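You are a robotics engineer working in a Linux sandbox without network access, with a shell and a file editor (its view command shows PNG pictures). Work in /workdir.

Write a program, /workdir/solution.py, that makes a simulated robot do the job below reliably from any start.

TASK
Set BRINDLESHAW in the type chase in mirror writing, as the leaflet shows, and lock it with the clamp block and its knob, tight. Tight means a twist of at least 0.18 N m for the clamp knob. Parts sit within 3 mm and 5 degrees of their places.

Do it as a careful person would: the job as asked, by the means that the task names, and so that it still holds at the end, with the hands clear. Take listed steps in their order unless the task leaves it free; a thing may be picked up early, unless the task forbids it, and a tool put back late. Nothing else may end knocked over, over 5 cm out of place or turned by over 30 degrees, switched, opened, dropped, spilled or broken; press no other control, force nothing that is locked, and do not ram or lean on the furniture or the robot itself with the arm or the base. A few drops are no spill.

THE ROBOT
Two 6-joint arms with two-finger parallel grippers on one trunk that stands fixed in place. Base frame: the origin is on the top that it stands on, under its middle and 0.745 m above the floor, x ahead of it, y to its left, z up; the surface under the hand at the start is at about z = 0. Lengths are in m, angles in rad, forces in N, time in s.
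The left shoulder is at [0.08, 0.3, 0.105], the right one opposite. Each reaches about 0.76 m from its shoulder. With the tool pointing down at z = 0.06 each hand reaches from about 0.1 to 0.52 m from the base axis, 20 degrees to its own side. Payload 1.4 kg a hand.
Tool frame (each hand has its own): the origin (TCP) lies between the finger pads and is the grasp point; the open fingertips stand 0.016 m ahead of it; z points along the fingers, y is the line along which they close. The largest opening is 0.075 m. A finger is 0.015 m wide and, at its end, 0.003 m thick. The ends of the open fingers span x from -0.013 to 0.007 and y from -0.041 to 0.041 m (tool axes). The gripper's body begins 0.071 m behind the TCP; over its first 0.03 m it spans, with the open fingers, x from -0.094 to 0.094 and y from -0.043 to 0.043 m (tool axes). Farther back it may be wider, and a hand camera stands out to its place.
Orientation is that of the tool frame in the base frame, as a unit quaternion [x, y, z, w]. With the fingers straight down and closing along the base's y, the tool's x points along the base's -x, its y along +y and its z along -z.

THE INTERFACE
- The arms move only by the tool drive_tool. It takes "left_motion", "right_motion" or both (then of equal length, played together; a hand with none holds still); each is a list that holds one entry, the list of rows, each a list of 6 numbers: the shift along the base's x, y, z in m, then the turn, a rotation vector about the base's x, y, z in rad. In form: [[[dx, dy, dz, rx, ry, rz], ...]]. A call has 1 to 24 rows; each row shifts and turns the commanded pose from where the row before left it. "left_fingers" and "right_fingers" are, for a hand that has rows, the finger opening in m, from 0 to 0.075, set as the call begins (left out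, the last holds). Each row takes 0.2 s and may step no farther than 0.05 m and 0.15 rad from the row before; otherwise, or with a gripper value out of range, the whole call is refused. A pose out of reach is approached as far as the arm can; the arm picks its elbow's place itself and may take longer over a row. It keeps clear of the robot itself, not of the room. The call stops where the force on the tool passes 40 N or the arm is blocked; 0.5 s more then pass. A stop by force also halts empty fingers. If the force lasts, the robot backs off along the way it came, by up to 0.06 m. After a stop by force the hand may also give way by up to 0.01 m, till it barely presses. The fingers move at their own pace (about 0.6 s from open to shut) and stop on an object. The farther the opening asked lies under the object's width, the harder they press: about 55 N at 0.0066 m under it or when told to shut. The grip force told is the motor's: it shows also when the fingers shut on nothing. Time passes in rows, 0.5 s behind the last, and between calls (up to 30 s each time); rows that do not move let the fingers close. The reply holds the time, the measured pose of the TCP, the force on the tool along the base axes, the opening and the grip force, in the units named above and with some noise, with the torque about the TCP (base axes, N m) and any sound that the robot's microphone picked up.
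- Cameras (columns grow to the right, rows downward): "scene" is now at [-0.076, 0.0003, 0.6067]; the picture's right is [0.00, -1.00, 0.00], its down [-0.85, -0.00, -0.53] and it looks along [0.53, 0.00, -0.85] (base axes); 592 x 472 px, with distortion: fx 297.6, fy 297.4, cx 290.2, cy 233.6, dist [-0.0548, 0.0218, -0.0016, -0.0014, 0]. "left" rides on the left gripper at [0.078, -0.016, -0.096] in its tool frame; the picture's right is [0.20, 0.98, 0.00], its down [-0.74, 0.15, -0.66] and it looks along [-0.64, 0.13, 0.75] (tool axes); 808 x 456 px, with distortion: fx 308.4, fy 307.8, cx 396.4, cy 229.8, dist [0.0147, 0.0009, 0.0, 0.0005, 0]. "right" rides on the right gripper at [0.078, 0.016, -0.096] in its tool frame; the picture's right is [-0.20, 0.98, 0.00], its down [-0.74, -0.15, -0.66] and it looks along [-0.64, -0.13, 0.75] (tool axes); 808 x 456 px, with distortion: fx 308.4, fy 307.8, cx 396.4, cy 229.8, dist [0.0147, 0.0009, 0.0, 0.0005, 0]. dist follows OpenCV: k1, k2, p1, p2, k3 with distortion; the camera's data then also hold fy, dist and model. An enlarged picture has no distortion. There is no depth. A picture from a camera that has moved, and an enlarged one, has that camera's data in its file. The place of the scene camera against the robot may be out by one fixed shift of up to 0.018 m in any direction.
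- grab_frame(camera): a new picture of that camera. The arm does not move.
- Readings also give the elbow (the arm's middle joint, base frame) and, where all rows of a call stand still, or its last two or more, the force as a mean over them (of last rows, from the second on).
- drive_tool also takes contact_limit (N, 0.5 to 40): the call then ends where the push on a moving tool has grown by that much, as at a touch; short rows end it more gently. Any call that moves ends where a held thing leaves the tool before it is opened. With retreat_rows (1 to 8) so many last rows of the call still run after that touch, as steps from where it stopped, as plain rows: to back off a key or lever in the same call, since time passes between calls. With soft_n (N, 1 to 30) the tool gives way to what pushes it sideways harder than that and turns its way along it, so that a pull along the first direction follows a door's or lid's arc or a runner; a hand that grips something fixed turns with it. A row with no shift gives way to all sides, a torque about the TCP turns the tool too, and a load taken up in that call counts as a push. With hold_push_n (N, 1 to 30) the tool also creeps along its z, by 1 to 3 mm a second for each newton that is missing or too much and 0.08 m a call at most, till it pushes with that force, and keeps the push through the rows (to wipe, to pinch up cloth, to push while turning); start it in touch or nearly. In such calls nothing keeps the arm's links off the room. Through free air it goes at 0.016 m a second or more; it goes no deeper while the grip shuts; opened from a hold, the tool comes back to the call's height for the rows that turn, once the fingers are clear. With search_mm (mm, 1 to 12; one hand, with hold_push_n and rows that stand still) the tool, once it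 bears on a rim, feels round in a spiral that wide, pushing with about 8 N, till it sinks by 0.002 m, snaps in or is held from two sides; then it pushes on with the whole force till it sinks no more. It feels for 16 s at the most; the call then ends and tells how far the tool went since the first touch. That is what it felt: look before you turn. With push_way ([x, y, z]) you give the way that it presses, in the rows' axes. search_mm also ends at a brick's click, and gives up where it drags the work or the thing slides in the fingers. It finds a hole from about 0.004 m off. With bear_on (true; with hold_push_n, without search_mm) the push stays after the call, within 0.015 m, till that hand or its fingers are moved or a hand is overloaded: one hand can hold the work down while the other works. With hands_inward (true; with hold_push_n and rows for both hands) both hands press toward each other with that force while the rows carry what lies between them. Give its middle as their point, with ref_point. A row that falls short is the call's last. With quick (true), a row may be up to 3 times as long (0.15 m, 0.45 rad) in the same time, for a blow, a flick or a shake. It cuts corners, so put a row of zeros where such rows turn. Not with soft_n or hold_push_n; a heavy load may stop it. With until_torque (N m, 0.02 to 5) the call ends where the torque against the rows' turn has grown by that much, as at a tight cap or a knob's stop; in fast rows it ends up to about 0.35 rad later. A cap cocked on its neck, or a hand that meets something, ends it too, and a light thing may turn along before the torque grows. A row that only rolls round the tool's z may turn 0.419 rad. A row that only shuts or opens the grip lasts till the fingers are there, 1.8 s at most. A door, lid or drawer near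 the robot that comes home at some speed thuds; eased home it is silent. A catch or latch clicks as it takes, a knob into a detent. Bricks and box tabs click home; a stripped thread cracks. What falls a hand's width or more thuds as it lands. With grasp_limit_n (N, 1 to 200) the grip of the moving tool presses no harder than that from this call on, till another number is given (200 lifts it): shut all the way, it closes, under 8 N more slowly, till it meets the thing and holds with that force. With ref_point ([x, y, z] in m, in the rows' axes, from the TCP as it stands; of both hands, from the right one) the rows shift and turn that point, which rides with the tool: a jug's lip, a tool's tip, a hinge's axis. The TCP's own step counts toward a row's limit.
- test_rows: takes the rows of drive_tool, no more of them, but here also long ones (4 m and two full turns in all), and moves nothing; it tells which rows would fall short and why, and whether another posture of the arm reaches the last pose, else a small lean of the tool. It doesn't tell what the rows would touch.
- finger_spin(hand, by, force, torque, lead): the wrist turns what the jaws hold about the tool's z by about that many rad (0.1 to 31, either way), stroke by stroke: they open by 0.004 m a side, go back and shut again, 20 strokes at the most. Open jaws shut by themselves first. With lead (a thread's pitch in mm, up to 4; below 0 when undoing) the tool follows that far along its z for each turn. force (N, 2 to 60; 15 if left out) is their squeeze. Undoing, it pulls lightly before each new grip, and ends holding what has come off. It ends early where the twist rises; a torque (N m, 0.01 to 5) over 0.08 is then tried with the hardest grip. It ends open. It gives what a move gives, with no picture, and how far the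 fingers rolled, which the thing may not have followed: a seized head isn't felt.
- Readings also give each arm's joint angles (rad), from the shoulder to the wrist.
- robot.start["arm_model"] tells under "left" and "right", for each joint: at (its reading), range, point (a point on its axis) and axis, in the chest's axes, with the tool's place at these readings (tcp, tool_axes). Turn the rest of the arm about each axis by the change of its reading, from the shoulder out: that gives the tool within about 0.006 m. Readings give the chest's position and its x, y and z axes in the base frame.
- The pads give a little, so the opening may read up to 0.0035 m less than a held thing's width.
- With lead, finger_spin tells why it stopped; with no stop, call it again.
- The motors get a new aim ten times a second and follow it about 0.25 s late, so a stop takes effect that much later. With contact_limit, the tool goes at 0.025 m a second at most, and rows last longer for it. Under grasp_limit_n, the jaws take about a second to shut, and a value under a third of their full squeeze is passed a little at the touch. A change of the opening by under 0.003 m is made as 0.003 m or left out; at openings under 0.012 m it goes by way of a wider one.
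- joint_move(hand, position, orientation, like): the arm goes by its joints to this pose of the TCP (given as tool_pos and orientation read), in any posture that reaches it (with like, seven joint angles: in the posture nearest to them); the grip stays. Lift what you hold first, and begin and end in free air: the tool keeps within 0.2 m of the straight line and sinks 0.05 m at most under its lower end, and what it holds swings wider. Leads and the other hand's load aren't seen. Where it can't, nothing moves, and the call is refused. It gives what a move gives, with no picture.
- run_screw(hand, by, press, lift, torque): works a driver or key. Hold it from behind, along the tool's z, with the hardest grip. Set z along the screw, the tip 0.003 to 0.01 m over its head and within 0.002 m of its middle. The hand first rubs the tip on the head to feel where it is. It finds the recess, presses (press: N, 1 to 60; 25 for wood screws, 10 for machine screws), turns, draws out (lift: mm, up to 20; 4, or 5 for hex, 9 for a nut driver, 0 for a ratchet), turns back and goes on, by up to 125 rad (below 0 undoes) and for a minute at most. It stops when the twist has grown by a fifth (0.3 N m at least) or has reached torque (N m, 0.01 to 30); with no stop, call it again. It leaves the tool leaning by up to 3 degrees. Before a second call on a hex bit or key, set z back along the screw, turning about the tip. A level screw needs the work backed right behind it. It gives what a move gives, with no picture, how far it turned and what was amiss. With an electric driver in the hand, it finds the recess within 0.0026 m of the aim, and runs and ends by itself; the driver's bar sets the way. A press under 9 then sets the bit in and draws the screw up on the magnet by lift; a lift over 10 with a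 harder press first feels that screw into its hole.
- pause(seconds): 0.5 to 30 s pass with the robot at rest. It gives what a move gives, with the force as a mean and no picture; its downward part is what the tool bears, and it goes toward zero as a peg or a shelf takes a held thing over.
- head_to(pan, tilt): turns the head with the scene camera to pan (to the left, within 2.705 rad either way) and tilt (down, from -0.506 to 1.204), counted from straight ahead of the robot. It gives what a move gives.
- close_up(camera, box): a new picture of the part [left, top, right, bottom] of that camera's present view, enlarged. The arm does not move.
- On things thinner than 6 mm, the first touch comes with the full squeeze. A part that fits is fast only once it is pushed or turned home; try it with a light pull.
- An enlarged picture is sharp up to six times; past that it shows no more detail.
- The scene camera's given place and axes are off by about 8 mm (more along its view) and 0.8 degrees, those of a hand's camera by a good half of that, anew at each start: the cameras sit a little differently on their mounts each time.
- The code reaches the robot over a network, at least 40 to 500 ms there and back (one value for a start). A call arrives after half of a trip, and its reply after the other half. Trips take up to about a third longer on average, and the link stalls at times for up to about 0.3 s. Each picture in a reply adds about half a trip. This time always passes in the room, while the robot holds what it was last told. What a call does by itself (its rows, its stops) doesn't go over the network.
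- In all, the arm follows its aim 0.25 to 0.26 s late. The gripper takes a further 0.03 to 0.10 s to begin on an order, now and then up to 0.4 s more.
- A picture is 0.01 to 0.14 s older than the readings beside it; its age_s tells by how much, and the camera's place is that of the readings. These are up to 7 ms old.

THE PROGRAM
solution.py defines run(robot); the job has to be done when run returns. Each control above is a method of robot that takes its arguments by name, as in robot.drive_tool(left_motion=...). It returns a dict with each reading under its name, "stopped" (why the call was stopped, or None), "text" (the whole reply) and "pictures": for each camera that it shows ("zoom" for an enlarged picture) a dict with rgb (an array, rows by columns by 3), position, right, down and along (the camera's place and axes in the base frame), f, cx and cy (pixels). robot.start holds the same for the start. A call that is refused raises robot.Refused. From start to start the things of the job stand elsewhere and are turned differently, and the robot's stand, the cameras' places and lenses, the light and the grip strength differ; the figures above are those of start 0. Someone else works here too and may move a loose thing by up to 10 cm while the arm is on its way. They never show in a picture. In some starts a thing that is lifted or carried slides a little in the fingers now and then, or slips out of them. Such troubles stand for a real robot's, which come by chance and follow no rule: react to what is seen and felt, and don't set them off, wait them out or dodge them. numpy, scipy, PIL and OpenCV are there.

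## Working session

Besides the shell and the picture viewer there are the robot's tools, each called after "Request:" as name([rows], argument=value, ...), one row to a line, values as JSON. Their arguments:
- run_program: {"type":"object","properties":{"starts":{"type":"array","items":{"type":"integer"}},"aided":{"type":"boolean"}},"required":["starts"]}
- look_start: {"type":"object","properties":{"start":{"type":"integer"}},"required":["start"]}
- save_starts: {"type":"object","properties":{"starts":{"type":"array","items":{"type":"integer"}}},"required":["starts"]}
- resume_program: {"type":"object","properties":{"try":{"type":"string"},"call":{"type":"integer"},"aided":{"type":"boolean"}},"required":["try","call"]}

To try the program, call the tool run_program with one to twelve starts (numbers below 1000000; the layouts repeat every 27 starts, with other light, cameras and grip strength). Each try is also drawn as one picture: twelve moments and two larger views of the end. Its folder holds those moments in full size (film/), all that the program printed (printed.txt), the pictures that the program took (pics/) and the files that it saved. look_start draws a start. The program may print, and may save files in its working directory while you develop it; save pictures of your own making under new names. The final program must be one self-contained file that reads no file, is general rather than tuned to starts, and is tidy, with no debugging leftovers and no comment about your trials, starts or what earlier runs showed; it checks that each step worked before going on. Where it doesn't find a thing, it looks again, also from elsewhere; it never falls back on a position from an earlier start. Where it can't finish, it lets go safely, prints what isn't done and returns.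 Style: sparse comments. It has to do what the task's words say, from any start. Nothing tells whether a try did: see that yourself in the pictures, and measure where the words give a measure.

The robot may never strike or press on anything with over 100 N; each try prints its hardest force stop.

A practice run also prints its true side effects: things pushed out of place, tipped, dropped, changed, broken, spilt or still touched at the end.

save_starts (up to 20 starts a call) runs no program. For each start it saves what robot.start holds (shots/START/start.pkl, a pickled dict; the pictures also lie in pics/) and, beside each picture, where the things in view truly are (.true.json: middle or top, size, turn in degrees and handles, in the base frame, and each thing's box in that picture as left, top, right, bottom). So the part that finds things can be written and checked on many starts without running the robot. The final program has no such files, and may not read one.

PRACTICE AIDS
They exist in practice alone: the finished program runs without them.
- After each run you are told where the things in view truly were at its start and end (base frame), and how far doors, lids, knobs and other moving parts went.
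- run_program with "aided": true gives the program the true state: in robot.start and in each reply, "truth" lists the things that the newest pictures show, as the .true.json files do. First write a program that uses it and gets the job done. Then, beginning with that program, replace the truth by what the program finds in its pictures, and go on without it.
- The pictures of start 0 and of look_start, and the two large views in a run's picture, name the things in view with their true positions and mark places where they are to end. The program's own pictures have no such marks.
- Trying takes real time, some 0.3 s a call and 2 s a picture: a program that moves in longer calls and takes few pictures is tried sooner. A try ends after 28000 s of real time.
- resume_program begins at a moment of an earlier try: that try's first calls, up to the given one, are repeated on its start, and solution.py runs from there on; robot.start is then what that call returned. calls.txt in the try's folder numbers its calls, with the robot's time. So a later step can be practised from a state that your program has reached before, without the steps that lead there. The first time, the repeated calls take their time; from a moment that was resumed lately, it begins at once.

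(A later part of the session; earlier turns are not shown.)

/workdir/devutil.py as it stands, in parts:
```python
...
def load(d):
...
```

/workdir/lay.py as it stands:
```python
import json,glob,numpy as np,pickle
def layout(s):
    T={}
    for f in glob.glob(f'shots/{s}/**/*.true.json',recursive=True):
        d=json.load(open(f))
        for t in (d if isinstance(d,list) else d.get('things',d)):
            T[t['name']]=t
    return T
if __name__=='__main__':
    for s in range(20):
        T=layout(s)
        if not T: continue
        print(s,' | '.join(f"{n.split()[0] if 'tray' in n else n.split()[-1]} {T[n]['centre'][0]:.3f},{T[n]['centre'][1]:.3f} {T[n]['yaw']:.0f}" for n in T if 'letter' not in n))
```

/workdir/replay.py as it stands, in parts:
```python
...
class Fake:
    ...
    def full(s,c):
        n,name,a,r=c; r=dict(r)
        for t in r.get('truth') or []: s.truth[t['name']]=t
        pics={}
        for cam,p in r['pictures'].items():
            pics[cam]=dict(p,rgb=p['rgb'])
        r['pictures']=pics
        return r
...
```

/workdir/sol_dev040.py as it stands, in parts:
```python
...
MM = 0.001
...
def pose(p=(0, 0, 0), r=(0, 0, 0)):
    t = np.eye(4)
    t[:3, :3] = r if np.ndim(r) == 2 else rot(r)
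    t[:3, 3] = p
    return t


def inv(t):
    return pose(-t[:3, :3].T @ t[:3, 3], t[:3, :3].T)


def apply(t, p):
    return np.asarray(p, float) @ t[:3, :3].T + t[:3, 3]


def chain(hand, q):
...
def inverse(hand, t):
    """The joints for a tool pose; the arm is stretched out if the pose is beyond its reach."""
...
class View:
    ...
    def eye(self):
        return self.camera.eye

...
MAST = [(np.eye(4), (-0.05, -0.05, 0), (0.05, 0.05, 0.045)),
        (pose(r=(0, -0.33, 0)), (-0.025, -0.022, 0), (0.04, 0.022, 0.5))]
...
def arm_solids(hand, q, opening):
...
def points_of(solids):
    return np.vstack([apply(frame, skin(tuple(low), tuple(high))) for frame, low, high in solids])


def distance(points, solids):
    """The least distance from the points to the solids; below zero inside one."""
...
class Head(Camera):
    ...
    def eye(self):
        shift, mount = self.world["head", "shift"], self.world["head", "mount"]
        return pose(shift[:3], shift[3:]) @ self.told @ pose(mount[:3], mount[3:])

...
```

```bash
cd /workdir && cat src/world.py; cat src/sight.py
```

```text
class Trouble(Exception):
    pass


class NotFound(Trouble):
    pass


class Stopped(Trouble):
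    pass


def standing(shift, turn):
    return np.array([shift, shift, 0.3 * MM, 0.004, 0.004, turn])


def lift(z):
    return pose((0, 0, z))


def yaw_of(t):
    return math.atan2(t[1, 0], t[0, 0])


class World:
    """One Gaussian belief over the errors of the arms and the head and the poses of the things."""
    NOISE = np.diag([0.25 * MM] * 3 + [0.003] * 3) ** 2

    def __init__(self):
        self.value, self.slot, self.cov = {}, {}, np.zeros((0, 0))

    def __getitem__(self, name):
        return self.value[name]

    def __contains__(self, name):
        return name in self.value

    def things(self):
        return {name: t for name, t in self.value.items() if isinstance(name, str)}

    def put(self, name, value, spread):
        if name not in self.slot:
            self.slot[name] = slice(len(self.cov), len(self.cov) + 6)
            self.cov = np.pad(self.cov, (0, 6))
        s = self.slot[name]
        self.cov[s], self.cov[:, s] = 0, 0
        self.cov[s, s] = np.diag(spread) ** 2
        self.value[name] = value

    def loosen(self, name, spread, keep=1.0):
        s = self.slot[name]
        self.cov[s] *= keep
        self.cov[:, s] *= keep
        self.cov[s, s] += np.diag(spread) ** 2

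    def forget(self, name):
        self.value.pop(name, None)

    def seen_from(self, camera, t, name=None):
        """How the pose in which a camera sees a thing at t depends on the belief, and its covariance."""
        h = np.zeros((6, len(self.cov)))
        if name:
            h[:, self.slot[name]] = np.eye(6)
        for key, (speeds, spins) in camera.errors(t[:3, 3]).items():
            h[:, self.slot[key]] = -np.hstack([speeds @ t[:3, :3], spins @ t[:3, :3]]).T
        return h, h @ self.cov @ h.T + self.NOISE

    def tie(self, name, arm):
        """Lets a thing that an arm has put down share that arm's errors."""
        s, h = self.slot[name], -np.diag([1, 1, 0, 0, 0, 1]) @ self.seen_from(arm, self[name])[0]
        h[:, s] = np.eye(6)
        self.cov[s] = h @ self.cov
        self.cov[:, s] = self.cov @ h.T

    def surprise(self, camera, name, fit):
        _, s = self.seen_from(camera, self[name], name)
        d = difference(self[name], fit.pose, np.zeros(3))
        return d @ np.linalg.solve(np.eye(6) + fit.info @ s, fit.info @ d)

    def observe(self, camera, name, fit):
        h, s = self.seen_from(camera, self[name], name)
        after = np.linalg.inv(np.linalg.inv(s) + fit.info)
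        gain = self.cov @ h.T @ np.linalg.inv(s)
        step = gain @ after @ (fit.info @ difference(self[name], fit.pose, np.zeros(3)) + fit.pull)
        self.cov -= gain @ (s - after) @ gain.T
        for key, value in self.value.items():
            part = step[self.slot[key]]
            self.value[key] = value + part if value.ndim == 1 else shifted(value, part, np.zeros(3))
            if value.ndim == 1:
                self.loosen(key, 0.1 * np.abs(part))


class Camera:
    def __init__(self, robot, world, name):
        self.robot, self.world, self.name = robot, world, name
        self.whole = View(robot.start["pictures"][name], self)

    def picture(self, at=None, size=0.0):
        """The whole picture, or a close-up that reaches at least size around a point of the room."""
        if at is None:
            return self.robot.grab_frame(camera=self.name)["pictures"][self.name]
        v = self.whole
        depth = max(apply(inv(self.eye), at)[2], 0.05)
        half = np.clip(size * v.f[0] / depth, v.h / 12, v.h / 2 - 1) * np.array([v.w / v.h, 1])
        middle = np.clip(v.project(at), half, (v.w, v.h) - half)
        box = [int(side) for side in np.r_[middle - half, middle + half]]
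        return self.robot.close_up(camera=self.name, box=box)["pictures"]["zoom"]


class Head(Camera):
    def __init__(self, robot, world):
        super().__init__(robot, world, "scene")
        self.told = None
        world.put(("head", "shift"), np.zeros(6), [0.008] * 3 + [0.002] * 3)
        world.put(("head", "mount"), np.zeros(6), [0.006, 0.006, 0.012, 0.014, 0.014, 0.014])

    @property
    def eye(self):
        shift, mount = self.world["head", "shift"], self.world["head", "mount"]
        return pose(shift[:3], shift[3:]) @ self.told @ pose(mount[:3], mount[3:])

    def errors(self, point):
        def free(t):
            axes = t[:3, :3].T
            return np.vstack([axes, np.cross(axes, point - t[:3, 3])]), np.vstack([0 * axes, axes])
        return {("head", "shift"): free(np.eye(4)), ("head", "mount"): free(self.eye)}

    def turn(self, pan):
        self.robot.head_to(pan=pan, tilt=1.05)
        self.robot.pause(seconds=0.5)
        self.world.loosen(("head", "mount"), [0.001] * 3 + [0.003] * 3)

    def view(self, at=None, size=0.0):
        pic = self.picture(at, size)
        u, _, v = np.linalg.svd(np.column_stack([pic["right"], pic["down"], pic["along"]]))
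        self.told = pose(pic["position"], u @ v)
        return View(pic, self)


class Arm(Camera):
    """Moves one arm through joint space, allowing for the offsets and the friction of its joints."""
    OFFSET = np.radians([[-0.5, 0.5, 0.5, 2.0, 1.0, 0.0], [1.2, 1.0, 1.2, 2.0, 2.0, 3.0]])
    PLAY = np.array([0.003, 0.002, 0.0025, 0.004, 0.004, 0.004])
    BAND = np.array([0.0046, 0.0092, 0.009, 0.007, 0.0068, 0.0077])

    def __init__(self, robot, world, hand):
        super().__init__(robot, world, hand)
        world.put((hand, "offset"), *self.OFFSET.copy())
        world.put((hand, "play"), np.zeros(6), self.PLAY)
        self.q = np.delete(robot.start[hand + "_joint angles"], 2)
        self.read(robot.start)
        self.anchor(self.q, False)
        self.band, self.sag = self.BAND.copy(), np.zeros(6)
        self.lens, self.calibrated = nominal_lens(hand), False
        self.holds, self.in_hand, self.other = None, None, None

    def read(self, reply):
        h = self.name
        q = inverse(h, pose(reply[h + "_tool_pos"], Rotation.from_quat(reply[h + "_orientation"]).as_matrix()))
        told = np.delete(reply[h + "_joint angles"], 2)
        if np.abs(q - told).max() > 0.02:
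            q = told
        moved = np.linalg.norm(q - self.q)
        keep = 0.92 * math.exp(-moved)
        self.world.value[h, "play"] *= keep
        self.world.loosen((h, "play"), self.PLAY * math.sqrt(1 - keep ** 2), keep)
        self.world.loosen((h, "offset"), self.PLAY * 0.2 * math.sqrt(moved))
        self.q, self.opening, self.squeeze = q, reply[h + "_gripper_width"], reply[h + "_grip_force"]
        self.twist = reply[h + "_ft_torque"][2]

    @property
    def error(self):
        return self.world[self.name, "offset"] + self.world[self.name, "play"]

    @property
    def tool(self):
        return forward(self.name, self.q + self.error)

    @property
    def eye(self):
        return self.tool @ self.lens

    def errors(self, point):
        s, frames = SIDE[self.name], chain(self.name, self.q + self.error)[:6]
        local = ((0, 0, -s), (0, 1, 0), (0, 1, 0), (0, 1, 0), (-s, 0, 0), (0, 0, -s))
        axes = np.array([f[:3, :3] @ axis for f, axis in zip(frames, local)])
        moves = np.cross(axes, point - np.array([f[:3, 3] for f in frames])), axes
        return {(self.name, "offset"): moves, (self.name, "play"): moves}

    def solids(self, q=None, opening=None):
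        q = self.q if q is None else q
        return arm_solids(self.name, q + self.error, round(self.opening if opening is None else opening, 3))

    def joints(self, t):
        return inverse(self.name, t) - self.error

    def anchor(self, aim, known):
        self.aim, self.commanded, self.aim_known = aim.copy(), forward(self.name, aim), known

    def row_to(self, q):
        t, before = forward(self.name, q), self.commanded
        return np.r_[t[:3, 3] - before[:3, 3], rotvec(t[:3, :3] @ before[:3, :3].T)]

    def rows(self, aims):
        """The rows to a series of joint aims. Rows count to four decimals, so each makes up for what the last lost."""
        for aim in np.clip(aims, Q_LOW + 0.015, Q_HIGH - 0.015):
            n = int(max(np.linalg.norm(self.row_to(aim).reshape(2, 3), axis=1) / (0.035, 0.13))) + 1
            for self.aim in np.linspace(self.aim, aim, n + 1)[1:]:
                row = self.row_to(self.aim).round(4)
                self.commanded = pose(self.commanded[:3, 3] + row[:3], rot(row[3:]) @ self.commanded[:3, :3])
                yield row.tolist()

    def drive(self, aims, fingers=None, **options):
        """Plays joint aims, and tells why it stopped, if it did."""
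        if fingers is not None:
            options[self.name + "_fingers"] = float(fingers)
        rows = self.rows(aims)
        while motion := list(islice(rows, 24)):
            try:
                reply = self.robot.drive_tool(**{self.name + "_motion": [motion]}, **options)
                self.read(reply)
                stop = reply["stopped"] or next((key for key in reply if "out of reach" in key), None)
            except self.robot.Refused as refusal:
                stop = f"refused: {refusal}"
            if not stop and np.abs(self.aim - self.q).max() > 0.12:
                stop = "the arm did not follow"
            if stop:
                note("STOPPED", stop, (self.aim - self.q) * 1e3)
                for arm in (self, self.other):
                    arm.anchor(arm.q, False)
                return stop
        return None

    def reset_aim(self):
        """Rows are relative; in free air this ties them to a known pose again."""
        if not self.aim_known:
            aim = np.clip(self.q, Q_LOW + 0.03, Q_HIGH - 0.03)
            t = forward(self.name, aim)
            with suppress(self.robot.Refused):
                self.read(self.robot.joint_move(
                    hand=self.name, position=t[:3, 3].tolist(), like=np.insert(aim, 2, 0).tolist(),
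                    orientation=Rotation.from_matrix(t[:3, :3]).as_quat().tolist()))
                self.anchor(aim, True)
            note("reset aim", self.aim_known, (self.q - aim) * 1e3)

    def move(self, aims, **options):
        stop = self.drive(aims, **options)
        if stop:
            raise Stopped(stop)

    def lead(self, way):
        return self.sag + np.sign(way) * self.band

    def straight(self, t, pace=0.005):
        """Joint aims for a straight way from where the tool is to t, each leading its joint by the friction."""
        here = self.tool
        turn = rotvec(t[:3, :3] @ here[:3, :3].T)
        n = int(max(np.linalg.norm(t[:3, 3] - here[:3, 3]) / pace, np.linalg.norm(turn) / (8 * pace))) + 1
        qs = [self.joints(pose(here[:3, 3] + s * (t[:3, 3] - here[:3, 3]), rot(s * turn) @ here[:3, :3]))
              for s in np.arange(1, n + 1) / n]
        way = (qs[-1] - self.q) * (np.abs(qs[-1] - self.q) > 0.003)
        return [q + self.lead(way) for q in qs + qs[-1:]]

    def along(self, poses):
        """Joint aims through a series of tool poses."""
        qs = np.array([self.joints(t) for t in poses])
        ways = np.gradient(qs, axis=0)
        aims = qs + self.sag + self.band * np.tanh(ways / 0.002)
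        return [*aims, aims[-1]]

    def line(self, t, pace=0.005, **options):
        self.move(self.straight(t, pace), **options)

    def settle(self, t, tolerance=0.6 * MM, tries=4):
        """Brings the tool down to rest at t, each joint always arriving from the same side."""
        goal = self.joints(t)
        way = goal - self.joints(lift(0.012) @ t)
        way[[0, 4, 5]] = 0.02, 0.03, 0.03
        way = np.sign(way) * np.maximum(np.abs(way), 0.02)
        for _ in range(tries):
            goal = self.joints(t)
            back = goal - way + self.lead(-way)
            self.move([back, back] + [goal - s * way + self.lead(way) for s in (0.75, 0.5, 0.25, 0, 0)])
            late = np.clip(goal - self.q, -0.008, 0.008)
            self.sag = np.clip(self.sag + 0.3 * late, -0.02, 0.02)
            self.band = np.clip(self.band + 0.1 * np.sign(way) * late, 0.5 * self.BAND, 1.6 * self.BAND)
            miss = (self.tool - t)[:3, 3]
            note("settle", miss * 1e3, late * 1e3)
            if np.linalg.norm(miss[:2]) < tolerance:
                break

    def dip(self, depth):
        """Lowers the tool onto something. Far out, only the shoulder moves; other joints would drag it aside."""
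        reach = np.linalg.norm(self.tool[:2, 3] - chain(self.name, self.q)[1][:2, 3])
        aims = np.tile(self.aim, (4, 1))
        aims[:, 1] = self.q[1] + self.lead(1)[1] + np.array([1, 2, 3, 3]) / 3 * depth / reach
        self.drive(aims if reach > 0.3 else self.straight(lift(-depth) @ self.tool, 0.003))

    def relax(self):
        self.drive([self.q + self.sag] * 2)

    def grip(self, opening, rows=4, **options):
        return self.drive([self.aim] * rows, fingers=opening, **options)

    def view(self, at=None, size=0.0):
        view = View(self.picture(at, size), self)
        view.hidden = finger_mask(view, self.tool, self.opening)
        return view

    def calibrate(self):
        """Finds where the camera sits on the hand from the fingertips in its picture."""
        view = View(self.picture(apply(self.tool, (0, 0, 0.008)), 0.033), self)
        cov = np.diag([0.005] * 3 + [0.012] * 3) ** 2
        fit = track([view], lambda eye: finger_edges(self.opening), self.tool, cov, self.lens[:3, 3], 70)
        note("lens", fit.support, difference(self.tool, fit.pose, np.zeros(3)) * U)
        if fit.support > 0.7:
            self.lens, self.calibrated = inv(fit.pose) @ self.eye, True


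HALF_TURN = pose(r=(0, 0, math.pi))
TRAY_FLOOR = 4 * MM
SYMMETRIC = "IHSN"
SPOTTERS = {"chase": (spot_chase, 0.13), "block": (spot_block, 0.06), "knob": (spot_knob, 0.045)}
EVERYTHING = {*WIDTH, *SPOTTERS, "card"}
SPOT_ERROR = {"chase": (0.012, 0.005, 0.05), "card": (0.015, 0.015, 0.04), "block": (0.005, 0.004, 0.1),
              "knob": (0.004, 0.004, 0.08)}
# Height, middle, half length and half width of the stud, the channel, the walls and the base.
CHASE_LEVELS = ((STUD_TOP - 3 * MM, STUD_X, 5 * MM, 5 * MM), (FLOOR, 0, CHANNEL_END, 9 * MM),
                (WALL_TOP, 0, CHASE_END, WALL_OUT + 3 * MM), (FLOOR, 0, CHASE_END, CHASE_SIDE))
# Places that are lighter on a part than on the same part turned by half a turn.
LIGHT_MARKS = {"block": np.column_stack([ring(-HOLE_X, 1.5 * MM, 6), np.full(6, BLOCK[2])]),
               "chase": np.vstack([np.linspace((STUD_X, 0, 0.026), (STUD_X, 0, 0.038), 12),
                                   np.linspace((-0.03, -0.029, FLOOR), (0.03, -0.029, FLOOR), 12)])}


def apart(a, b):
    return np.linalg.norm(a[:2, 3] - b[:2, 3])


def raised(t):
    """Whether a thing stands higher than a tray's floor, that is, in the chase."""
    return t[2, 3] > FLOOR / 2


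def askew(t):
    return t[2, 2] < 0.96


def opposed(a, b):
    """Whether a would be nearer to b after half a turn about its own z."""
    return np.trace((inv(a) @ b)[:2, :2]) < 0
< truncated lines 354-391 >
...de(grown(solids_of(arm.holds, arm.tool @ arm.in_hand), 1.5 * MM))

    def covers(self, name):
        """The solids that may cover a thing."""
        w, solids = self.world, []
        if "chase" in w and name != "card":
            solids += [s for part, t in self.parts_in_row().items() for s in solids_of(part, t)]
            if name == "chase":
                solids += [s for part, t in w.things().items() if part != name and raised(t)
                           for s in solids_of(part, t)]
            else:
                solids += solids_of("chase", w["chase"])[1:]
                if not fallen(name):
                    solids.append((w["chase"], (-CHASE_END, -WALL_IN, 0), (CHASE_END, WALL_IN, WALL_TOP)))
        return grown(solids, 0.5 * MM)

    def fit(self, views, name, t, cov, pivot=(0, 0, 0), sides_only=False):
        anchor = self.world["chase"] if name == "chase" and name in self.world else t
        covers = [(inv(anchor) @ frame, low, high) for frame, low, high in self.covers(name)]
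        held = name in (arm.holds for arm in self.arms)
        in_chase = raised(t) and not held and not askew(t)
        for view in views * (not held):
            self.hide_held(view)

        def model(eye):
            e = letter_edges(name, eye, in_chase) if name in WIDTH else edges_of(name, eye)
            if sides_only:
                e = e[np.abs(e[:, 3]) > 0.999]
            return e[~shadowed(e[:, :3] + (eye - e[:, :3]) * 0.004, eye, covers)]
        fit = track(views, model, t, cov, pivot, 60)
        show(name, views, model, fit.pose)
        return fit

    def grounded(self, view, name, t):
        """The pose of a thing that shows at t, moved along the line of sight onto what it stands on."""
        if name in ("chase", "card"):
            return pose((*t[:2, 3], 0), (0, 0, yaw_of(t)))
        size = size_of(name)
        top = view.project(apply(t, (0, 0, size[2])))

        def on(z):
            return pose((*view.on_level(top, z + size[2])[0, :2], z), (0, 0, yaw_of(t)))
        if "chase" in self.world:
            for z, x, along, across in CHASE_LEVELS[name != "knob":]:
                p = apply(inv(self.world["chase"]), on(z)[:3, 3])
                if abs(p[0] - x) < along and abs(p[1]) < across:
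                    return on(z)
        return on(TRAY_FLOOR * (self.wood_around(view, t, max(size) / 2 + 0.01) > 0.5))

    def take_in(self, view, name, fit):
        w, camera = self.world, view.camera
        if name == "card":
            fit = fit._replace(info=np.linalg.solve(np.eye(6) + 100 * fit.info @ w.NOISE, fit.info), pull=np.zeros(6))
        if name == "knob" and name in w:
            w.value[name] = w[name] @ pose(r=(0, 0, yaw_of(inv(w[name]) @ fit.pose)))
            w.loosen(name, [0, 0, 0, 0, 0, 0.1])
        if name not in w or w.surprise(camera, name, fit) > 40:
            note("NEW" if name not in w else f"MOVED {w.surprise(camera, name, fit):.0f}", name)
            if name in w and camera in self.arms:
                w.loosen((camera.name, "offset"), 0.2 * Arm.OFFSET[1])
            w.forget(self.known_as(part_of(name)))
            w.put(name, self.grounded(view, name, fit.pose), standing(0.05, 0.3))
            if (fallen(name) or fit.pose[2, 2] < 0.99) and w.surprise(camera, name, fit) > 40:
                note("ASKEW", name, round(w.surprise(camera, name, fit)), rotvec(fit.pose) * 57.3, fit.pose[:3, 3] * 1e3)
                if camera is self.head:
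                    return
                w.put(name, fit.pose, np.repeat((0.05, 0.3), 3))
        w.observe(camera, name, fit)
        self.remember(name, w[name])
        check(camera, name, w)

    def follow(self, name, views, slack=0.0):
        """Refines a thing's pose, if the views show it about where it is believed to be, give or take slack along x."""
        w, camera = self.world, views[0].camera
        cov = 2 * w.seen_from(camera, w[name], name)[1] + np.diag([slack ** 2, 0, 0, 0, 0, 0])
        fit = self.fit(views, name, w[name], cov)
        note("follow", name, round(fit.support, 2), round(fit.ends, 2), fit.count, difference(w[name], fit.pose, np.zeros(3)) * U)
        if name == "chase" and fit.ends < 0.42:
            fit = self.fit(views, name, w[name], cov, sides_only=True)
            note("SIDES ONLY", round(fit.support, 2))
        if fit.support < 0.52 or fit.count < 24:
            return False
        self.take_in(views[0], name, fit)
        return True

    def verify(self, name, t, views):
        """The fit of a thing that was spotted at t, or None if its edges are not there."""
        camera, t = views[0].camera, self.grounded(views[0], name, t)
        cov = self.world.seen_from(camera, t)[1]
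        along, across, turn = SPOT_ERROR.get(name, (0.001, 0.001, 0.06))
        ray = apply(inv(t), camera.eye[:3, 3])
        ray = np.r_[ray / ray[2], 0, 0, 0]
        cov = np.diag([along ** 2, across ** 2, 1e-7, cov[3, 3], cov[4, 4], turn ** 2]) + cov[2, 2] * np.outer(ray, ray)
        if name == "chase" and self.row and opposed(t, self.last_seen[name]):
            t, cov = t @ HALF_TURN, cov * np.outer(*[(-1, -1, 1, -1, -1, 1)] * 2)
        fit = self.fit(views, name, t, cov)
        if name in LIGHT_MARKS and fit.support > 0.4 and not (name == "chase" and self.row):
            contrast = self.mark_contrast(views, name, fit.pose)
            note("contrast", round(float(contrast), 2))
            if abs(contrast) < 0.2:
                return None
            if contrast < 0:
                fit = self.fit(views, name, fit.pose @ HALF_TURN, np.diag(np.diag(cov)) / 4)
        note("verify", camera.name, name, round(fit.support, 2), round(fit.ends, 2), fit.count, difference(t, fit.pose, np.zeros(3)) * U)
        return fit if fit.support > (0.55 if name in WIDTH else 0.6) and fit.ends > 0.42 and fit.count >= 24 else None

    def confirm(self, name, t, views):
        fit = self.verify(name, t, views)
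        if fit:
            self.take_in(views[0], name, fit)
        return bool(fit)

    @staticmethod
    def mark_contrast(views, name, t):
        """Above zero if a part lies the way round that t has it."""
        points = np.array([apply(t, LIGHT_MARKS[name]), apply(t @ HALF_TURN, LIGHT_MARKS[name])])
        for view in views:
            rgb, seen = view.colours(points)
            if seen.all(0).sum() >= 6:
                light = np.log(rgb[:, seen.all(0), 0] + 20)
                return (light[0] - light[1]).mean()
        return 0.0

    @staticmethod
    def wood_around(view, t, radius):
        rgb, seen = view.colours(apply(t, np.column_stack([ring(0, radius, 36), np.zeros(36)]))[None])
        return ((rgb[..., 0] > 1.45 * rgb[..., 2]) & seen).sum() / max(seen.sum(), 1)

    def read_letters(self, view, middle, half, wanted):
        """Takes in the wanted letters that stand around a point and tells which these are."""
        w, eye, fits = self.world, view.eye, {}
        found = read_type(view, TRAY_FLOOR, middle, half)
        turns = [np.exp(1j * yaw_of(t)) for score, ((letter, t), *_) in found
                 if score > 0.6 and letter not in SYMMETRIC + "C"]
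        for score, readings in found:
            at = self.grounded(view, *readings[0])
            if not wanted & dict(readings).keys() or any(apart(at, t) < 0.007 for t in self.parts_in_row().values()):
                continue
            tries = []
            for letter, t in readings:
                if letter in SYMMETRIC:
                    if letter not in self.last_seen and not turns:
                        break
                    if opposed(t, self.last_seen.get(letter, pose(r=(0, 0, np.angle(sum(turns)))))):
                        t = t @ HALF_TURN
                fit = self.verify(letter, t, [view])
                if fit:
                    tries.append((fit.support, letter, fit))
            if not tries:
                continue
            _, letter, fit = max(tries)
            doubted = (letter in w and apart(w[letter], at) > 0.05
                       or any(apart(at, t) < 0.015 for other, t in w.things().items() if other != letter))
            if letter in wanted and letter not in self.row and not (doubted and score < 0.7):
                fits.setdefault(letter, fit)
        for letter, fit in fits.items():
            self.take_in(view, letter, fit._replace(pose=view.eye @ inv(eye) @ fit.pose))
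        return set(fits)

    def best_lie(self, view, starts, shift, tilt, turn):
        """(score, name, fit) for the best of some guesses (name, pose of the body's middle) at how a part lies."""
        found = []
        for name, middle in starts:
            ray = apply(inv(middle), view.eye[:3, 3])
            ray = np.r_[3 * shift * ray / np.linalg.norm(ray), 0, 0, 0]
            cov = np.diag([shift, shift, shift, tilt, tilt, turn]) ** 2 + np.outer(ray, ray)
            fit = self.fit([view], name, middle @ pose(-body_middle(name)), cov, body_middle(name))
            # The lie that is believed so far is given up only for a clearly better one.
            kept = name in self.world and (inv(self.world[name]) @ fit.pose)[0, 0] > 0.9
            found.append((fit.count * (fit.support - 0.5) + 3 * kept - 5 * (fit.pose[2, 2] < 0.99), name, fit))
        return max(found, key=lambda f: f[0])

    def box_lie(self, view, part, at):
        """The name and the pose in which a letter or the block best fits a view."""
        found = []
        for tilts, spread in (([(0, 0)], 0.025), (ring(0, 0.45, 5), 0.15)):
            for lies in ("02", "4135"):
                rough = [(part + lies[0], pose(at, (*tilt, 0)) @ pose(r=(0, 0, k * math.pi / 6)))
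                         for k in range(12) for tilt in tilts]
                _, name, fit = self.best_lie(view, rough, 3 * MM, spread, 0.18)
                fine = [(part + lie, fit.pose @ pose(body_middle(name), (0, 0, k * math.pi / 2)))
                        for lie in lies for k in range(4)]
                found.append(self.best_lie(view, fine, 0.8 * MM, 0.015, 0.03))
            _, name, fit = max(found, key=lambda f: f[0])
            if fit.support > 0.75:
                break
        t = fit.pose @ lying(name)
        if part in SYMMETRIC and opposed(t, self.last_seen[part]):
            t = t @ HALF_TURN
        name = max((part + lie for lie in "012345"), key=lambda name: (t @ inv(lying(name)))[2, 2])
        return name, t @ inv(lying(name))

    def knob_lie(self, view, at):
        """The knob may stand either way up, lie on its rim, or lean on its neck or on something else."""
        def tilted(*lies):
            return [(name, pose(at, (0, 0, k * math.pi / 6)) @ pose(r=(0, -tilt, 0)))
                    for k in range(12) for name, tilt in lies]
        kept = pose(at, (0, 0, yaw_of(self.world["knob4"]) if "knob4" in self.world else 0))
        starts = tilted(("knob1", 0), ("knob1", KNOB_PROP)) + [("knob4", kept), ("knob5", kept)]
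        found = [self.best_lie(view, starts, 3 * MM, 0.03, 0.18)]
        if found[0][2].support < 0.66:
            starts = tilted(("knob1", -0.6), ("knob4", 0.5), ("knob5", 0.4))
            found.append(self.best_lie(view, starts, 3 * MM, 0.15, 0.18))
        _, name, fit = max(found, key=lambda f: f[0])
        return name, fit.pose

    def find_fallen(self, camera, part, at):
        """Looks for a part that may lie any way up around a point, and tells the name it then goes by."""
        view, known = self.look(camera, at, 0.035 + size_of(part)[0] / 2), self.known_as(part)
        may_stand = part in WIDTH and not (known and askew(self.world[known]))
        if may_stand and part in self.read_letters(view, at, 0.02, set(WIDTH)):
            return part
        name, t = self.knob_lie(view, at) if part == "knob" else self.box_lie(view, part, at)
        name = name.rstrip("5")
        fit = self.fit([view], name, t, np.diag([0.5 * MM] * 3 + [0.01, 0.01, 0.08 if name == "knob" else 0.01]) ** 2)
        note("FALLEN", camera.name, name, round(fit.support, 2), fit.count, t[:3, 3] * 1e3, rotvec(t) * 57.3)
        taken = any(apart(t, there) < 0.011 for other, there in self.all_things().items()
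                    if other in WIDTH and other != part)
        if taken or fit.support < (0.6 if part == "knob" else 0.66) or fit.count < 40:
            return None
        self.take_in(view, name, fit)
        return name

    def scan(self, camera, wanted):
        """Looks for things all over a camera's view and tells which of them it saw."""
        view, seen = self.look(camera, card="card" not in wanted), set()
        if "card" in wanted:
            if camera is self.head and any(self.confirm("card", t, [view]) for _, t in spot_card(view)):
                seen.add("card")
            if "card" in self.world:
                view.hide(card_solids(self.world["card"]))
        for name, (spot, size) in SPOTTERS.items():
            if name in wanted - self.dropped and any(self.confirm(name, t, [self.look(camera, t[:3, 3], size), view])
                                                     for _, t in spot(view)[:2]):
                seen.add(name)
        if wanted & set(WIDTH):
            for middle, half in spot_warm(view)[:5]:
                seen |= self.read_letters(self.look(camera, middle, half + 0.015), middle, half, wanted - seen)
        view.hide(grown([s for name, t in self.all_things().items() if name in WIDTH
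                         for s in solids_of(name, t)], 3 * MM))
        for part in self.missing(wanted - {"chase", "card"}) & self.last_seen.keys():
            spot = SPOTTERS[part][0] if part in SPOTTERS else spot_brass
            if any(self.find_fallen(camera, part, apply(t, (0, 0, 0.015))) for _, t in spot(view)):
                seen.add(part)
        if "chase" in self.world and any(raised(t) for name, t in self.world.things().items() if part_of(name) in seen):
            self.follow("chase", [view])
        return seen

    def sight_held(self, arm, view, scales=(1, 3, 6)):
        """Refines where the held part sits in the hand; False if it is not seen there."""
        name, t, across, best = arm.holds, arm.tool @ arm.in_hand, abs(arm.in_hand[1, 1]) < 0.5, 0.45
        view = copy(view)
        view.hidden = finger_mask(view, arm.tool, arm.opening)
        for scale in takewhile(lambda _: best < 0.65, scales):
            spread = np.array([0.8 * MM * scale, 0.5 * MM, 0.8 * MM * scale, 0.01, 0.03 * scale, 0.01])
            if name == "knob":
                spread[[1, 3, 5]] = spread[0], spread[4], 0.1
            elif across:
                spread = spread[[1, 0, 2, 4, 3, 5]]
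            fit = self.fit([view], name, t, np.diag(spread) ** 2, (0, 0, 0.017))
            note("held", name, scale, round(fit.support, 2), fit.count, difference(t, fit.pose, np.zeros(3)) * U)
            if fit.support > best + 0.01 * (scale - 1) and fit.count >= 20:
                best, arm.in_hand = fit.support, inv(arm.tool) @ fit.pose
        return best > 0.45
```

```bash
cd /workdir && grep -n -E "STOPPED|TROUBLE" runs/040_start161/notes.txt | cut -c1-330 | head -12; echo; grep -n -E "STOPPED|TROUBLE" runs/040_start185/notes.txt | cut -c1-300 | head -30; cat src/devlog.py | head -70; cat an90.py
```

```text
416:255 TROUBLE Trouble('L is not where it was')
453:278 TROUBLE Trouble('L cannot be set from here')
520:329 TROUBLE Trouble('the fingers do not get down around E')
595:397 STOPPED stopped in row 6 (right hand): the held thing left the tool; the commanded pose is now the measured one [ -1.7  -2.0 -15.3  10.0   2.3  -6.7]
596:397 TROUBLE Stopped('stopped in row 6 (right hand): the held thing left the tool; the commanded pose is now the measured one')
638:450 TROUBLE Trouble('S is not where it was')
942:714 STOPPED right hand out of reach, approached as far as the arm can [-19.3  63.5 -44.2 -22.1  -1.1 277.7]
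957:728 STOPPED right hand out of reach, approached as far as the arm can [-18.7  54.4 -50.4  -9.3   8.1 275.8]
969:743 STOPPED right hand out of reach, approached as far as the arm can [-15.9  57.7 -36.0 -30.4  -0.3 305.4]
981:758 STOPPED right hand out of reach, approached as far as the arm can [-17.7  62.2 -53.2 -12.9  -2.1 315.7]
993:773 STOPPED right hand out of reach, approached as far as the arm can [-22.3  63.7 -42.3 -27.2  -6.2 321.6]
1005:788 STOPPED right hand out of reach, approached as far as the arm can [-21.9  67.7 -49.7 -24.7  -3.3 348.3]

182:219 STOPPED right hand out of reach, approached as far as the arm can [ 21.9 -20.0  27.2 -11.5  10.0 -47.5]
183:219 TROUBLE Stopped('right hand out of reach, approached as far as the arm can')
348:352 STOPPED right hand out of reach, approached as far as the arm can [  91.0  -66.2   68.5  -16.3  -27.6 -149.5]
349:352 TROUBLE Stopped('right hand out of reach, approached as far as the arm can')
355:357 TROUBLE Trouble('N lies elsewhere')
357:360 STOPPED the arm did not follow [-263.7   66.5  -32.3   90.8 -167.4 -289.9]
358:360 TROUBLE Stopped('the arm did not follow')
363:366 STOPPED right hand out of reach, approached as far as the arm can [ 22.4  31.2  81.2 -83.8  30.6  34.2]
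364:366 TROUBLE Stopped('right hand out of reach, approached as far as the arm can')
370:373 TROUBLE Trouble('N lies elsewhere')
375:379 STOPPED right hand out of reach, approached as far as the arm can [ 16.9  30.6  84.2 -89.1  21.7  25.0]
376:379 TROUBLE Stopped('right hand out of reach, approached as far as the arm can')
382:387 STOPPED right hand out of reach, approached as far as the arm can [  -8.4    1.8  135.6 -128.2   17.9    3.6]
383:387 TROUBLE Stopped('right hand out of reach, approached as far as the arm can')
388:395 STOPPED right hand out of reach, approached as far as the arm can [ 21.2  30.3  87.9 -89.9  19.0  34.7]
389:395 TROUBLE Stopped('right hand out of reach, approached as far as the arm can')
395:403 TROUBLE Trouble('N lies elsewhere')
400:409 STOPPED right hand out of reach, approached as far as the arm can [ 26.7  32.4  50.4 -65.7  38.4  38.2]
401:409 TROUBLE Stopped('right hand out of reach, approached as far as the arm can')
407:416 TROUBLE Trouble('N lies elsewhere')
434:446 STOPPED stopped in row 6 (right hand): the held thing left the tool; the commanded pose is now the measured one [ -0.3  -0.4 -14.9  12.2  -1.6  -1.9]
435:446 TROUBLE Stopped('stopped in row 6 (right hand): the held thing left the tool; the commanded pose is now the measured one')
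532:539 STOPPED stopped in row 5 (right hand): the held thing left the tool; the commanded pose is now the measured one [  0.9  -7.4 -35.6  35.9   2.8   0.4]
533:539 TROUBLE Stopped('stopped in row 5 (right hand): the held thing left the tool; the commanded pose is now the measured one')
772:716 STOPPED stopped in row 6 (left hand): the held thing left the tool; the commanded pose is now the measured one [ -1.8  -4.2 -17.1   7.8  -1.2  -1.5]
773:716 TROUBLE Stopped('stopped in row 6 (left hand): the held thing left the tool; the commanded pose is now the measured one')


import pickle as _pickle, time as _time
np.set_printoptions(precision=4, suppress=True, linewidth=170)


class _Logged:
    """Development only: records every call and reply."""
    def __init__(self, robot):
        self._r = robot
        self.start = robot.start
        self.Refused = robot.Refused
        self._f = open("log.pkl", "wb")
        self.n = 0
        self.truth = {}
        self._put("start", {}, robot.start)

    def _put(self, name, args, r):
        for t in r.get("truth") or []:
            self.truth[t["name"]] = t
        lite = {k: v for k, v in r.items() if k != "pictures"}
        lite["pictures"] = {c: {k: v for k, v in p.items() if k != "rgb"} for c, p in (r.get("pictures") or {}).items()}
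        _pickle.dump((self.n, name, args, lite), self._f)
        self._f.flush()

    def note(self, tag, **kw):
        _pickle.dump((self.n, "note", dict(tag=tag, **kw), {}), self._f)
        self._f.flush()

    def __getattr__(self, name):
        fn = getattr(self._r, name)
        def call(**kw):
            r = fn(**kw)
            self.n += 1
            self._put(name, kw, r)
            return r
        return call


_run = run


def run(robot):
    t0 = _time.time()
    lg = _Logged(robot)
    globals()["LOG"] = lg
    try:
        _run(lg)
    except Exception as e:
        import traceback
        traceback.print_exc(file=_notes)
        _notes.flush()
        print("CRASH", repr(e)[:200])
    finally:
        print("real seconds", round(_time.time() - t0), "cpu", round(_time.process_time()), "calls", lg.n, "troubles at", _troubles)


U = np.array([1e3, 1e3, 1e3, 57.3, 57.3, 57.3])
_notes = open("notes.txt", "w")


_troubles = []


def note(*a):
    if a[0] == "TROUBLE":
        _troubles.append(LOG.n)
    print(LOG.n, *[np.array2string(np.asarray(v), precision=1, floatmode="fixed") if isinstance(v, (np.ndarray, list)) else v for v in a], file=_notes, flush=True)


from offline import *
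from scipy.optimize import least_squares
S=[(op,inverse('right',pose(way*0.00025)@t)) for op,t,way in pickle.load(open('runs/041_start0/bound.pkl','rb'))]
n1=len(S)
S+=[(op,q) for op,t,q in pickle.load(open('bound.pkl','rb'))]
keep=[]
for op,q in S:
    own=arm_solids('right',q,op)
    keep.append(distance(points_of(own[3:6]),MAST)>0.008 and distance(points_of(own[5:6]),own[:1])>0.008)
W=np.array([1.0]*n1+[0.6]*(len(S)-n1))[keep]; S=[s for s,k in zip(S,keep) if k]
F=np.array([chain('right',q) for op,q in S]); OP=np.array([s[0] for s in S]); N=len(S)
balls0=np.array([(-4,3,10,8,1),(-12,6,-15,12,1),(-25,18,-45,15,1),(-45,18,-60,15,1),(-5,18,-60,12,1),
  (-80,30,-85,15,0),(-5,30,-85,15,0),(-44,50,-100,15,0),(-44,5,-130,30,0),(80,15,-100,20,0),(45,15,-100,15,0),(80,15,-85,15,0)],float)
boxes0=np.array([(-45,-40,-105,50,40,30),(-30,-35,0,30,35,170),(-36,-98,0,36,98,30),(-36,-40,0,36,40,65),(-45,-45,0,45,45,40),(-25,-22,0,40,22,500)],float)
def frames(tilt):
    T=lambda t:np.tile(t,(N,1,1))
    return [(0,F[:,0]),(1,F[:,1]),(2,T(pose((0.06,-0.3,0)))),(2,T(pose((0.06,0.3,0)))),(3,T(pose((0.06,-0.3,0)))),(3,T(pose((0.06,0.3,0)))),(4,T(np.eye(4))),(5,T(pose(r=(0,tilt,0))))]
def model(balls,boxes,tilt,detail=False):
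    b=balls
    y=b[None,:,1]*MM+OP[:,None]/2*b[None,:,4]
    P=np.concatenate([np.stack([np.broadcast_to(b[:,0]*MM,y.shape),s*y,np.broadcast_to(b[:,2]*MM,y.shape)],-1) for s in (1,-1)],1)
    r=np.r_[b[:,3],b[:,3]]*MM
    P=P@F[:,6,:3,:3].transpose(0,2,1)+F[:,6,None,:3,3]
    D=[]
    for k,fr in frames(tilt):
        p=(P-fr[:,None,:3,3])@fr[:,:3,:3]; o=np.maximum(boxes[k,:3]*MM-p,p-boxes[k,3:]*MM)
        D.append(np.sqrt((np.maximum(o,0)**2).sum(2))+np.minimum(o.max(2),0)-r)
    D=np.stack(D,1).reshape(N,-1)
    if detail: k=D.argmin(1); return D.min(1)*1e3,k//len(r),k%len(r)%len(b)
    return D.min(1)*1e3
free=[(0,3),(0,4),(0,5),(1,3),(1,4),(2,3),(2,4),(2,5),(3,3),(3,4),(3,5),(4,3),(4,4),(4,5),(5,0),(5,3),(5,4)]
def unpack(x,b0):
    nb=len(b0); balls=x[:nb*5].reshape(nb,5).copy(); balls[:,4]/=50
    boxes=boxes0.copy()
    for (k,j),v in zip(free,x[nb*5:]):
        boxes[k,j]=v
        if j==4 or (j==3 and k in (1,2,3,4)): boxes[k,j-3]=-v
    return balls,boxes,x[-1]/100
def pack(balls,boxes,tilt): return np.r_[(balls*(1,1,1,1,50)).ravel(),[boxes[k,j] for k,j in free],tilt*100]
def fit(b0,bx,tilt,nfev=25):
    x0=pack(b0,bx,tilt)
    def res(x):
        d=model(*unpack(x,b0)); return np.r_[d*W*np.where(d>0,1.5,1),(x-x0)*0.15]
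    r=least_squares(res,x0,loss='soft_l1',f_scale=2,max_nfev=nfev,diff_step=None)
    return unpack(r.x,b0)
def report(balls,boxes,tilt):
    d,j,k=model(balls,boxes,tilt,True)
    print(np.percentile(d,[0,1,5,25,50,75,95,99,100]).round(1),tilt)
    for a,b in enumerate(balls): s=k==a; print('  ball',b.round(1),s.sum(),np.percentile(d[s],[0,10,90,100]).round(0) if s.any() else '')
    for a,(kk,_) in enumerate(frames(tilt)): s=j==a; print('  box',boxes[kk].round(0),s.sum(),np.percentile(d[s],[0,10,90,100]).round(0) if s.any() else '')
if __name__=='__main__':
    m=(balls0,boxes0,-0.33)
    for it in range(2): m=fit(*m)
    report(*m); pickle.dump(m,open('guard.pkl','wb'))
```

```bash
cd /workdir && cat > an92.py <<'EOF'
from offline import *
from scipy.optimize import least_squares
S=[(op,inverse('right',pose(way*0.00025)@t)) for op,t,way in pickle.load(open('runs/041_start0/bound.pkl','rb'))]
n1=len(S)
S+=[(op,q) for op,t,q in pickle.load(open('bound.pkl','rb'))]
keep=[]
for op,q in S:
    own=arm_solids('right',q,op)
    keep.append(distance(points_of(own[3:6]),MAST)>0.008 and distance(points_of(own[5:6]),own[:1])>0.008)
W=np.array([1.0]*n1+[0.6]*(len(S)-n1))[keep]; S=[s for s,k in zip(S,keep) if k]
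F=np.array([chain('right',q) for op,q in S]); OP=np.array([s[0] for s in S]); N=len(S)
# x0 x1 y z0 z1 c(opening share)
hand0=np.array([(-78,-10,34,-150,-80,0),(-94,10,45,-101,-60,0),(10,100,34,-122,-78,0),(-62,7,34,-80,-35,1),(-40,7,16,-35,-8,1),(-18,7,7,-8,16,1),(-90,-40,30,-95,-70,1)],float)
CNT=[(3,4,4),(5,4,3),(4,3,3),(3,5,3),(3,4,2),(2,3,2),(3,5,2)]
def unit(c):
    p=np.stack(np.meshgrid(*[np.linspace(0,1,n) for n in c]),-1).reshape(-1,3); return p[((p==0)|(p==1)).any(1)]
UN=[unit(c) for c in CNT]; IDX=np.concatenate([[k]*len(u) for k,u in enumerate(UN)])
boxes0=np.array([(-45,-40,-105,55,40,40),(-36,-40,0,36,40,170),(-41,-103,0,41,103,62),(-50,-50,0,50,50,45),(-25,-22,0,40,22,500)],float)
T=lambda t:np.tile(t,(N,1,1))
def frames(tilt): return [(0,F[:,0]),(1,F[:,1]),(2,T(pose((0.06,-0.3,0)))),(2,T(pose((0.06,0.3,0)))),(3,T(np.eye(4))),(4,T(pose(r=(0,tilt,0))))]
def model(hand,boxes,tilt,detail=False):
    P=[]
    for b,u in zip(hand,UN):
        y=b[2]*MM+OP/2*b[5]
        P.append(np.stack([np.broadcast_to((b[0]+u[:,0]*(b[1]-b[0]))*MM,(N,len(u))),(2*u[:,1]-1)*y[:,None],np.broadcast_to((b[3]+u[:,2]*(b[4]-b[3]))*MM,(N,len(u)))],-1))
    P=np.concatenate(P,1).astype(np.float32)
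    D=[]
    for k,fr in frames(tilt):
        m=(np.linalg.inv(fr)@F[:,6]).astype(np.float32)
        p=P@m[:,:3,:3].transpose(0,2,1)+m[:,None,:3,3]; o=np.maximum((boxes[k,:3]*MM).astype(np.float32)-p,p-(boxes[k,3:]*MM).astype(np.float32))
        D.append(np.sqrt((np.maximum(o,0)**2).sum(2))+np.minimum(np.maximum(np.maximum(o[...,0],o[...,1]),o[...,2]),0))
    D=np.stack(D,1).reshape(N,-1)
    if detail: k=D.argmin(1); return D.min(1)*1e3,k//len(IDX),IDX[k%len(IDX)]
    return D.min(1).astype(float)*1e3
freeb=[(0,3),(0,4),(0,5),(1,3),(1,4),(2,3),(2,4),(2,5),(3,3),(3,4),(3,5),(4,0),(4,3),(4,4)]
freeh=[(k,j) for k in range(7) for j in range(5) if k!=5 and (k,j) not in ((4,4),(4,3),(2,0),(0,4))]
def unpack(x):
    hand=hand0.copy(); boxes=boxes0.copy()
    for (k,j),v in zip(freeh,x): hand[k,j]=v
    for (k,j),v in zip(freeb,x[len(freeh):]):
        boxes[k,j]=v
        if j==4 or (j==3 and k in (1,2,3)): boxes[k,j-3]=-v
    return hand,boxes,x[-1]/100
x0=np.r_[[hand0[k] for k in freeh],[boxes0[k] for k in freeb],-33]
def res(x):
    d=model(*unpack(x)); return np.r_[d*W*np.where(d>0,1.7,1),(x-x0)*0.3]
def jac(x):
    r=res(x); return np.column_stack([(res(x+0.3*e)-r)/0.3 for e in np.eye(len(x))])
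def report(hand,boxes,tilt):
    d,j,k=model(hand,boxes,tilt,True)
    print(np.percentile(d,[0,1,5,25,50,75,95,99,100]).round(1),tilt)
    for a,b in enumerate(hand): s=k==a; print('  hand',b.round(0),s.sum(),np.percentile(d[s],[0,10,90,100]).round(0) if s.any() else '')
    for a,(kk,_) in enumerate(frames(tilt)): s=j==a; print('  box',boxes[kk].round(0),s.sum(),np.percentile(d[s],[0,10,90,100]).round(0) if s.any() else '')
if __name__=='__main__':
    t0=time.time(); report(*unpack(x0)); print(time.time()-t0)
    r=least_squares(res,x0,jac,loss='soft_l1',f_scale=3,max_nfev=22)
    report(*unpack(r.x)); pickle.dump(unpack(r.x),open('guard.pkl','wb'))
EOF
time python3 an92.py
```

```text
[-37.7 -32.3 -23.2 -10.5  -5.7  -1.4   7.8  21.4  36. ] -0.33
  hand [ -78.  -10.   34. -150.  -80.    0.] 0 
  hand [ -94.   10.   45. -101.  -60.    0.] 142 [-17.  -9.  14.  36.]
  hand [  10.  100.   34. -122.  -78.    0.] 568 [-38. -26.  -0.  23.]
  hand [-62.   7.  34. -80. -35.   1.] 510 [-19. -13.   2.  36.]
  hand [-40.   7.  16. -35.  -8.   1.] 135 [-13.  -9.   3.  20.]
  hand [-18.   7.   7.  -8.  16.   1.] 170 [-17.  -9.   6.  22.]
  hand [-90. -40.  30. -95. -70.   1.] 27 [-13.  -4.  13.  29.]
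  box [ -45.  -40. -105.   55.   40.   40.] 679 [-38. -15.   0.   7.]
  box [-36. -40.   0.  36.  40. 170.] 219 [-36. -29.  -6.   2.]
  box [ -41. -103.    0.   41.  103.   62.] 174 [-24.  -9.   1.   6.]
  box [ -41. -103.    0.   41.  103.   62.] 32 [-12.  -9.   4.   6.]
  box [-50. -50.   0.  50.  50.  45.] 102 [-14. -10.   6.  23.]
  box [-25. -22.   0.  40.  22. 500.] 346 [-21. -12.  12.  36.]
0.13010907173156738
[-25.6 -20.4  -9.5  -2.8  -0.9   0.6   4.5   8.   11.7] -0.44353157661368614
  hand [ -81.  -11.   31. -159.  -80.    0.] 12 [-2. -2.  0.  1.]
  hand [-107.    6.   48. -160.  -62.    0.] 176 [-8. -4.  2. 11.]
  hand [  10.   97.   36. -122.  -74.    0.] 483 [-26. -12.   4.  12.]
  hand [-62.   9.  28. -85. -43.   1.] 325 [-9. -4.  2.  8.]
  hand [-40.  11.  15. -35.  -8.   1.] 290 [-13.  -5.   2.   6.]
  hand [-18.   7.   7.  -8.  16.   1.] 181 [-10.  -5.   3.   8.]
  hand [ -93.  -41.   34. -110.  -67.    1.] 85 [-8. -2.  1.  8.]
  box [ -45.  -26. -105.   58.   26.   25.] 756 [-26.  -7.   3.  11.]
  box [-26. -14.   0.  26.  14. 170.] 125 [-14. -11.   4.  12.]
  box [ -36. -105.    0.   36.  105.   57.] 191 [-13.  -6.   2.   8.]
  box [ -36. -105.    0.   36.  105.   57.] 32 [-11.  -7.   5.   8.]
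  box [ 34. -46.   0. -34.  46.  45.] 0 
  box [ 53. -58.   0.  57.  58. 500.] 448 [-2. -2.  1.  6.]
real	1m39.470s
user	1m34.118s
sys	0m7.248s
```

```bash
cd /workdir && cat > an93.py <<'EOF'
import an92 as A
from an92 import *
A.hand0[6]=(-60,-40,10,-90,-70,0)
A.boxes0[3]=(-10,-10,0,10,10,10); A.boxes0[4]=(-30,-58,0,57,58,500)
A.boxes0[0]=(-45,-26,-105,58,26,25); A.boxes0[1]=(-26,-14,0,26,14,170); A.boxes0[2]=(-36,-105,0,36,105,57)
A.freeb[:]=[(0,3),(0,4),(0,5),(1,3),(1,4),(2,3),(2,4),(2,5),(4,0),(4,3),(4,4)]
for fh in ([],[(k,j) for k in range(5) for j in range(5) if (k,j) not in ((4,4),(4,3),(2,0),(0,4))]):
    A.freeh[:]=fh
    A.x0=np.r_[[A.hand0[k] for k in A.freeh],[A.boxes0[k] for k in A.freeb],-44]
    r=least_squares(res,A.x0,jac,loss='soft_l1',f_scale=3,max_nfev=15)
    report(*unpack(r.x))
pickle.dump(unpack(r.x),open('guard.pkl','wb'))
EOF
time python3 an93.py
```

```text
[-25.1 -19.3  -9.1  -3.5  -1.1   0.8   5.4   9.1  16.2] -0.45425710891395477
  hand [ -78.  -10.   34. -150.  -80.    0.] 27 [-2. -1.  2.  6.]
  hand [ -94.   10.   45. -101.  -60.    0.] 154 [-6. -2.  4. 12.]
  hand [  10.  100.   34. -122.  -78.    0.] 460 [-25. -11.   5.  14.]
  hand [-62.   7.  34. -80. -35.   1.] 500 [-11.  -7.   2.  16.]
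  hand [-40.   7.  16. -35.  -8.   1.] 236 [-11.  -5.   3.   9.]
  hand [-18.   7.   7.  -8.  16.   1.] 172 [-10.  -5.   4.  12.]
  hand [-60. -40.  10. -90. -70.   0.] 3 [-2. -2. -1. -1.]
  box [ -45.  -25. -105.   56.   25.   22.] 712 [-25.  -8.   4.  16.]
  box [-33. -11.   0.  33.  11. 170.] 156 [-11.  -9.   5.  12.]
  box [ -36. -104.    0.   36.  104.   57.] 204 [-19.  -7.   4.  12.]
  box [ -36. -104.    0.   36.  104.   57.] 32 [-10.  -7.   5.   9.]
  box [-10. -10.   0.  10.  10.  10.] 0 
  box [ 56. -73.   0.  60.  73. 500.] 448 [-2. -2.  1. 12.]
[-17.8 -14.5  -8.5  -2.9  -1.1   0.7   4.1   6.9   8.9] -0.44918129985914235
  hand [ -81.   -5.   44. -164.  -80.    0.] 32 [-6. -2.  2.  5.]
  hand [-108.    5.   47. -128.  -61.    0.] 222 [-8. -4.  2.  7.]
  hand [  10.   97.   41. -137.  -90.    0.] 484 [-18. -10.   4.   9.]
  hand [-70.   5.  30. -84. -45.   1.] 346 [-9. -5.  3.  9.]
  hand [-38.  12.  13. -35.  -8.   1.] 281 [-12.  -4.   2.   7.]
  hand [-18.   7.   7.  -8.  16.   1.] 187 [-10.  -5.   2.   8.]
  hand [-60. -40.  10. -90. -70.   0.] 0 
  box [ -45.  -18. -105.   59.   18.   33.] 713 [-18.  -7.   3.   9.]
  box [-33. -15.   0.  33.  15. 170.] 169 [-15. -10.   4.   9.]
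  box [ -36. -105.    0.   36.  105.   58.] 190 [-13.  -6.   3.   8.]
  box [ -36. -105.    0.   36.  105.   58.] 32 [-9. -6.  6.  8.]
  box [-10. -10.   0.  10.  10.  10.] 0 
  box [ 52. -61.   0.  56.  61. 500.] 448 [-2. -2.  2.  7.]
real	1m26.603s
user	1m22.765s
sys	0m6.348s
```

```bash
cd /workdir && cat > an94.py <<'EOF'
from an92 import *
import cv2
hand,boxes,tilt=pickle.load(open('guard.pkl','rb'))
d,j,k=model(hand,boxes,tilt,True)
def dense(l,h):
    sides=[np.linspace(a,b,int((b-a)/0.008)+2) for a,b in zip(l,h)]
    p=np.stack(np.meshgrid(*sides),-1).reshape(-1,3); return p[((p==l)|(p==h)).any(1)]
P=[]
for n in np.flatnonzero(j==5):
    op,q=S[n]
    P.append(np.vstack([apply(f,dense(l,h)) for f,l,h in arm_solids('right',q,op)[6:]]))
P=np.vstack(P); print(P.shape)
im=np.full((900,1600,3),255,np.uint8)
for i,(z0,z1) in enumerate([(0,.03),(.03,.06),(.06,.09),(.09,.12),(.12,.15),(.15,.18),(.18,.22),(.22,.3)]):
    o=np.array([200+400*(i%4),260+450*(i//4)]); s=(P[:,2]>z0)&(P[:,2]<z1)&(np.abs(P[:,1])<0.13)&(np.abs(P[:,0])<0.125)
    uv=(o+np.column_stack([-P[s,1],-P[s,0]])*1500).astype(int); im[uv[:,1],uv[:,0]]=(200,100,0)
    cv2.drawMarker(im,tuple(map(int,o)),(0,0,255)); cv2.rectangle(im,tuple(map(int,o-75)),tuple(map(int,o+75)),(0,0,255)); cv2.putText(im,f'z {z0}-{z1}',tuple(map(int,o+(-190,-230))),0,0.6,(0,0,0))
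cv2.imwrite('v/a.png',im)
EOF
python3 an94.py
```

```text
(1155054, 3)
```

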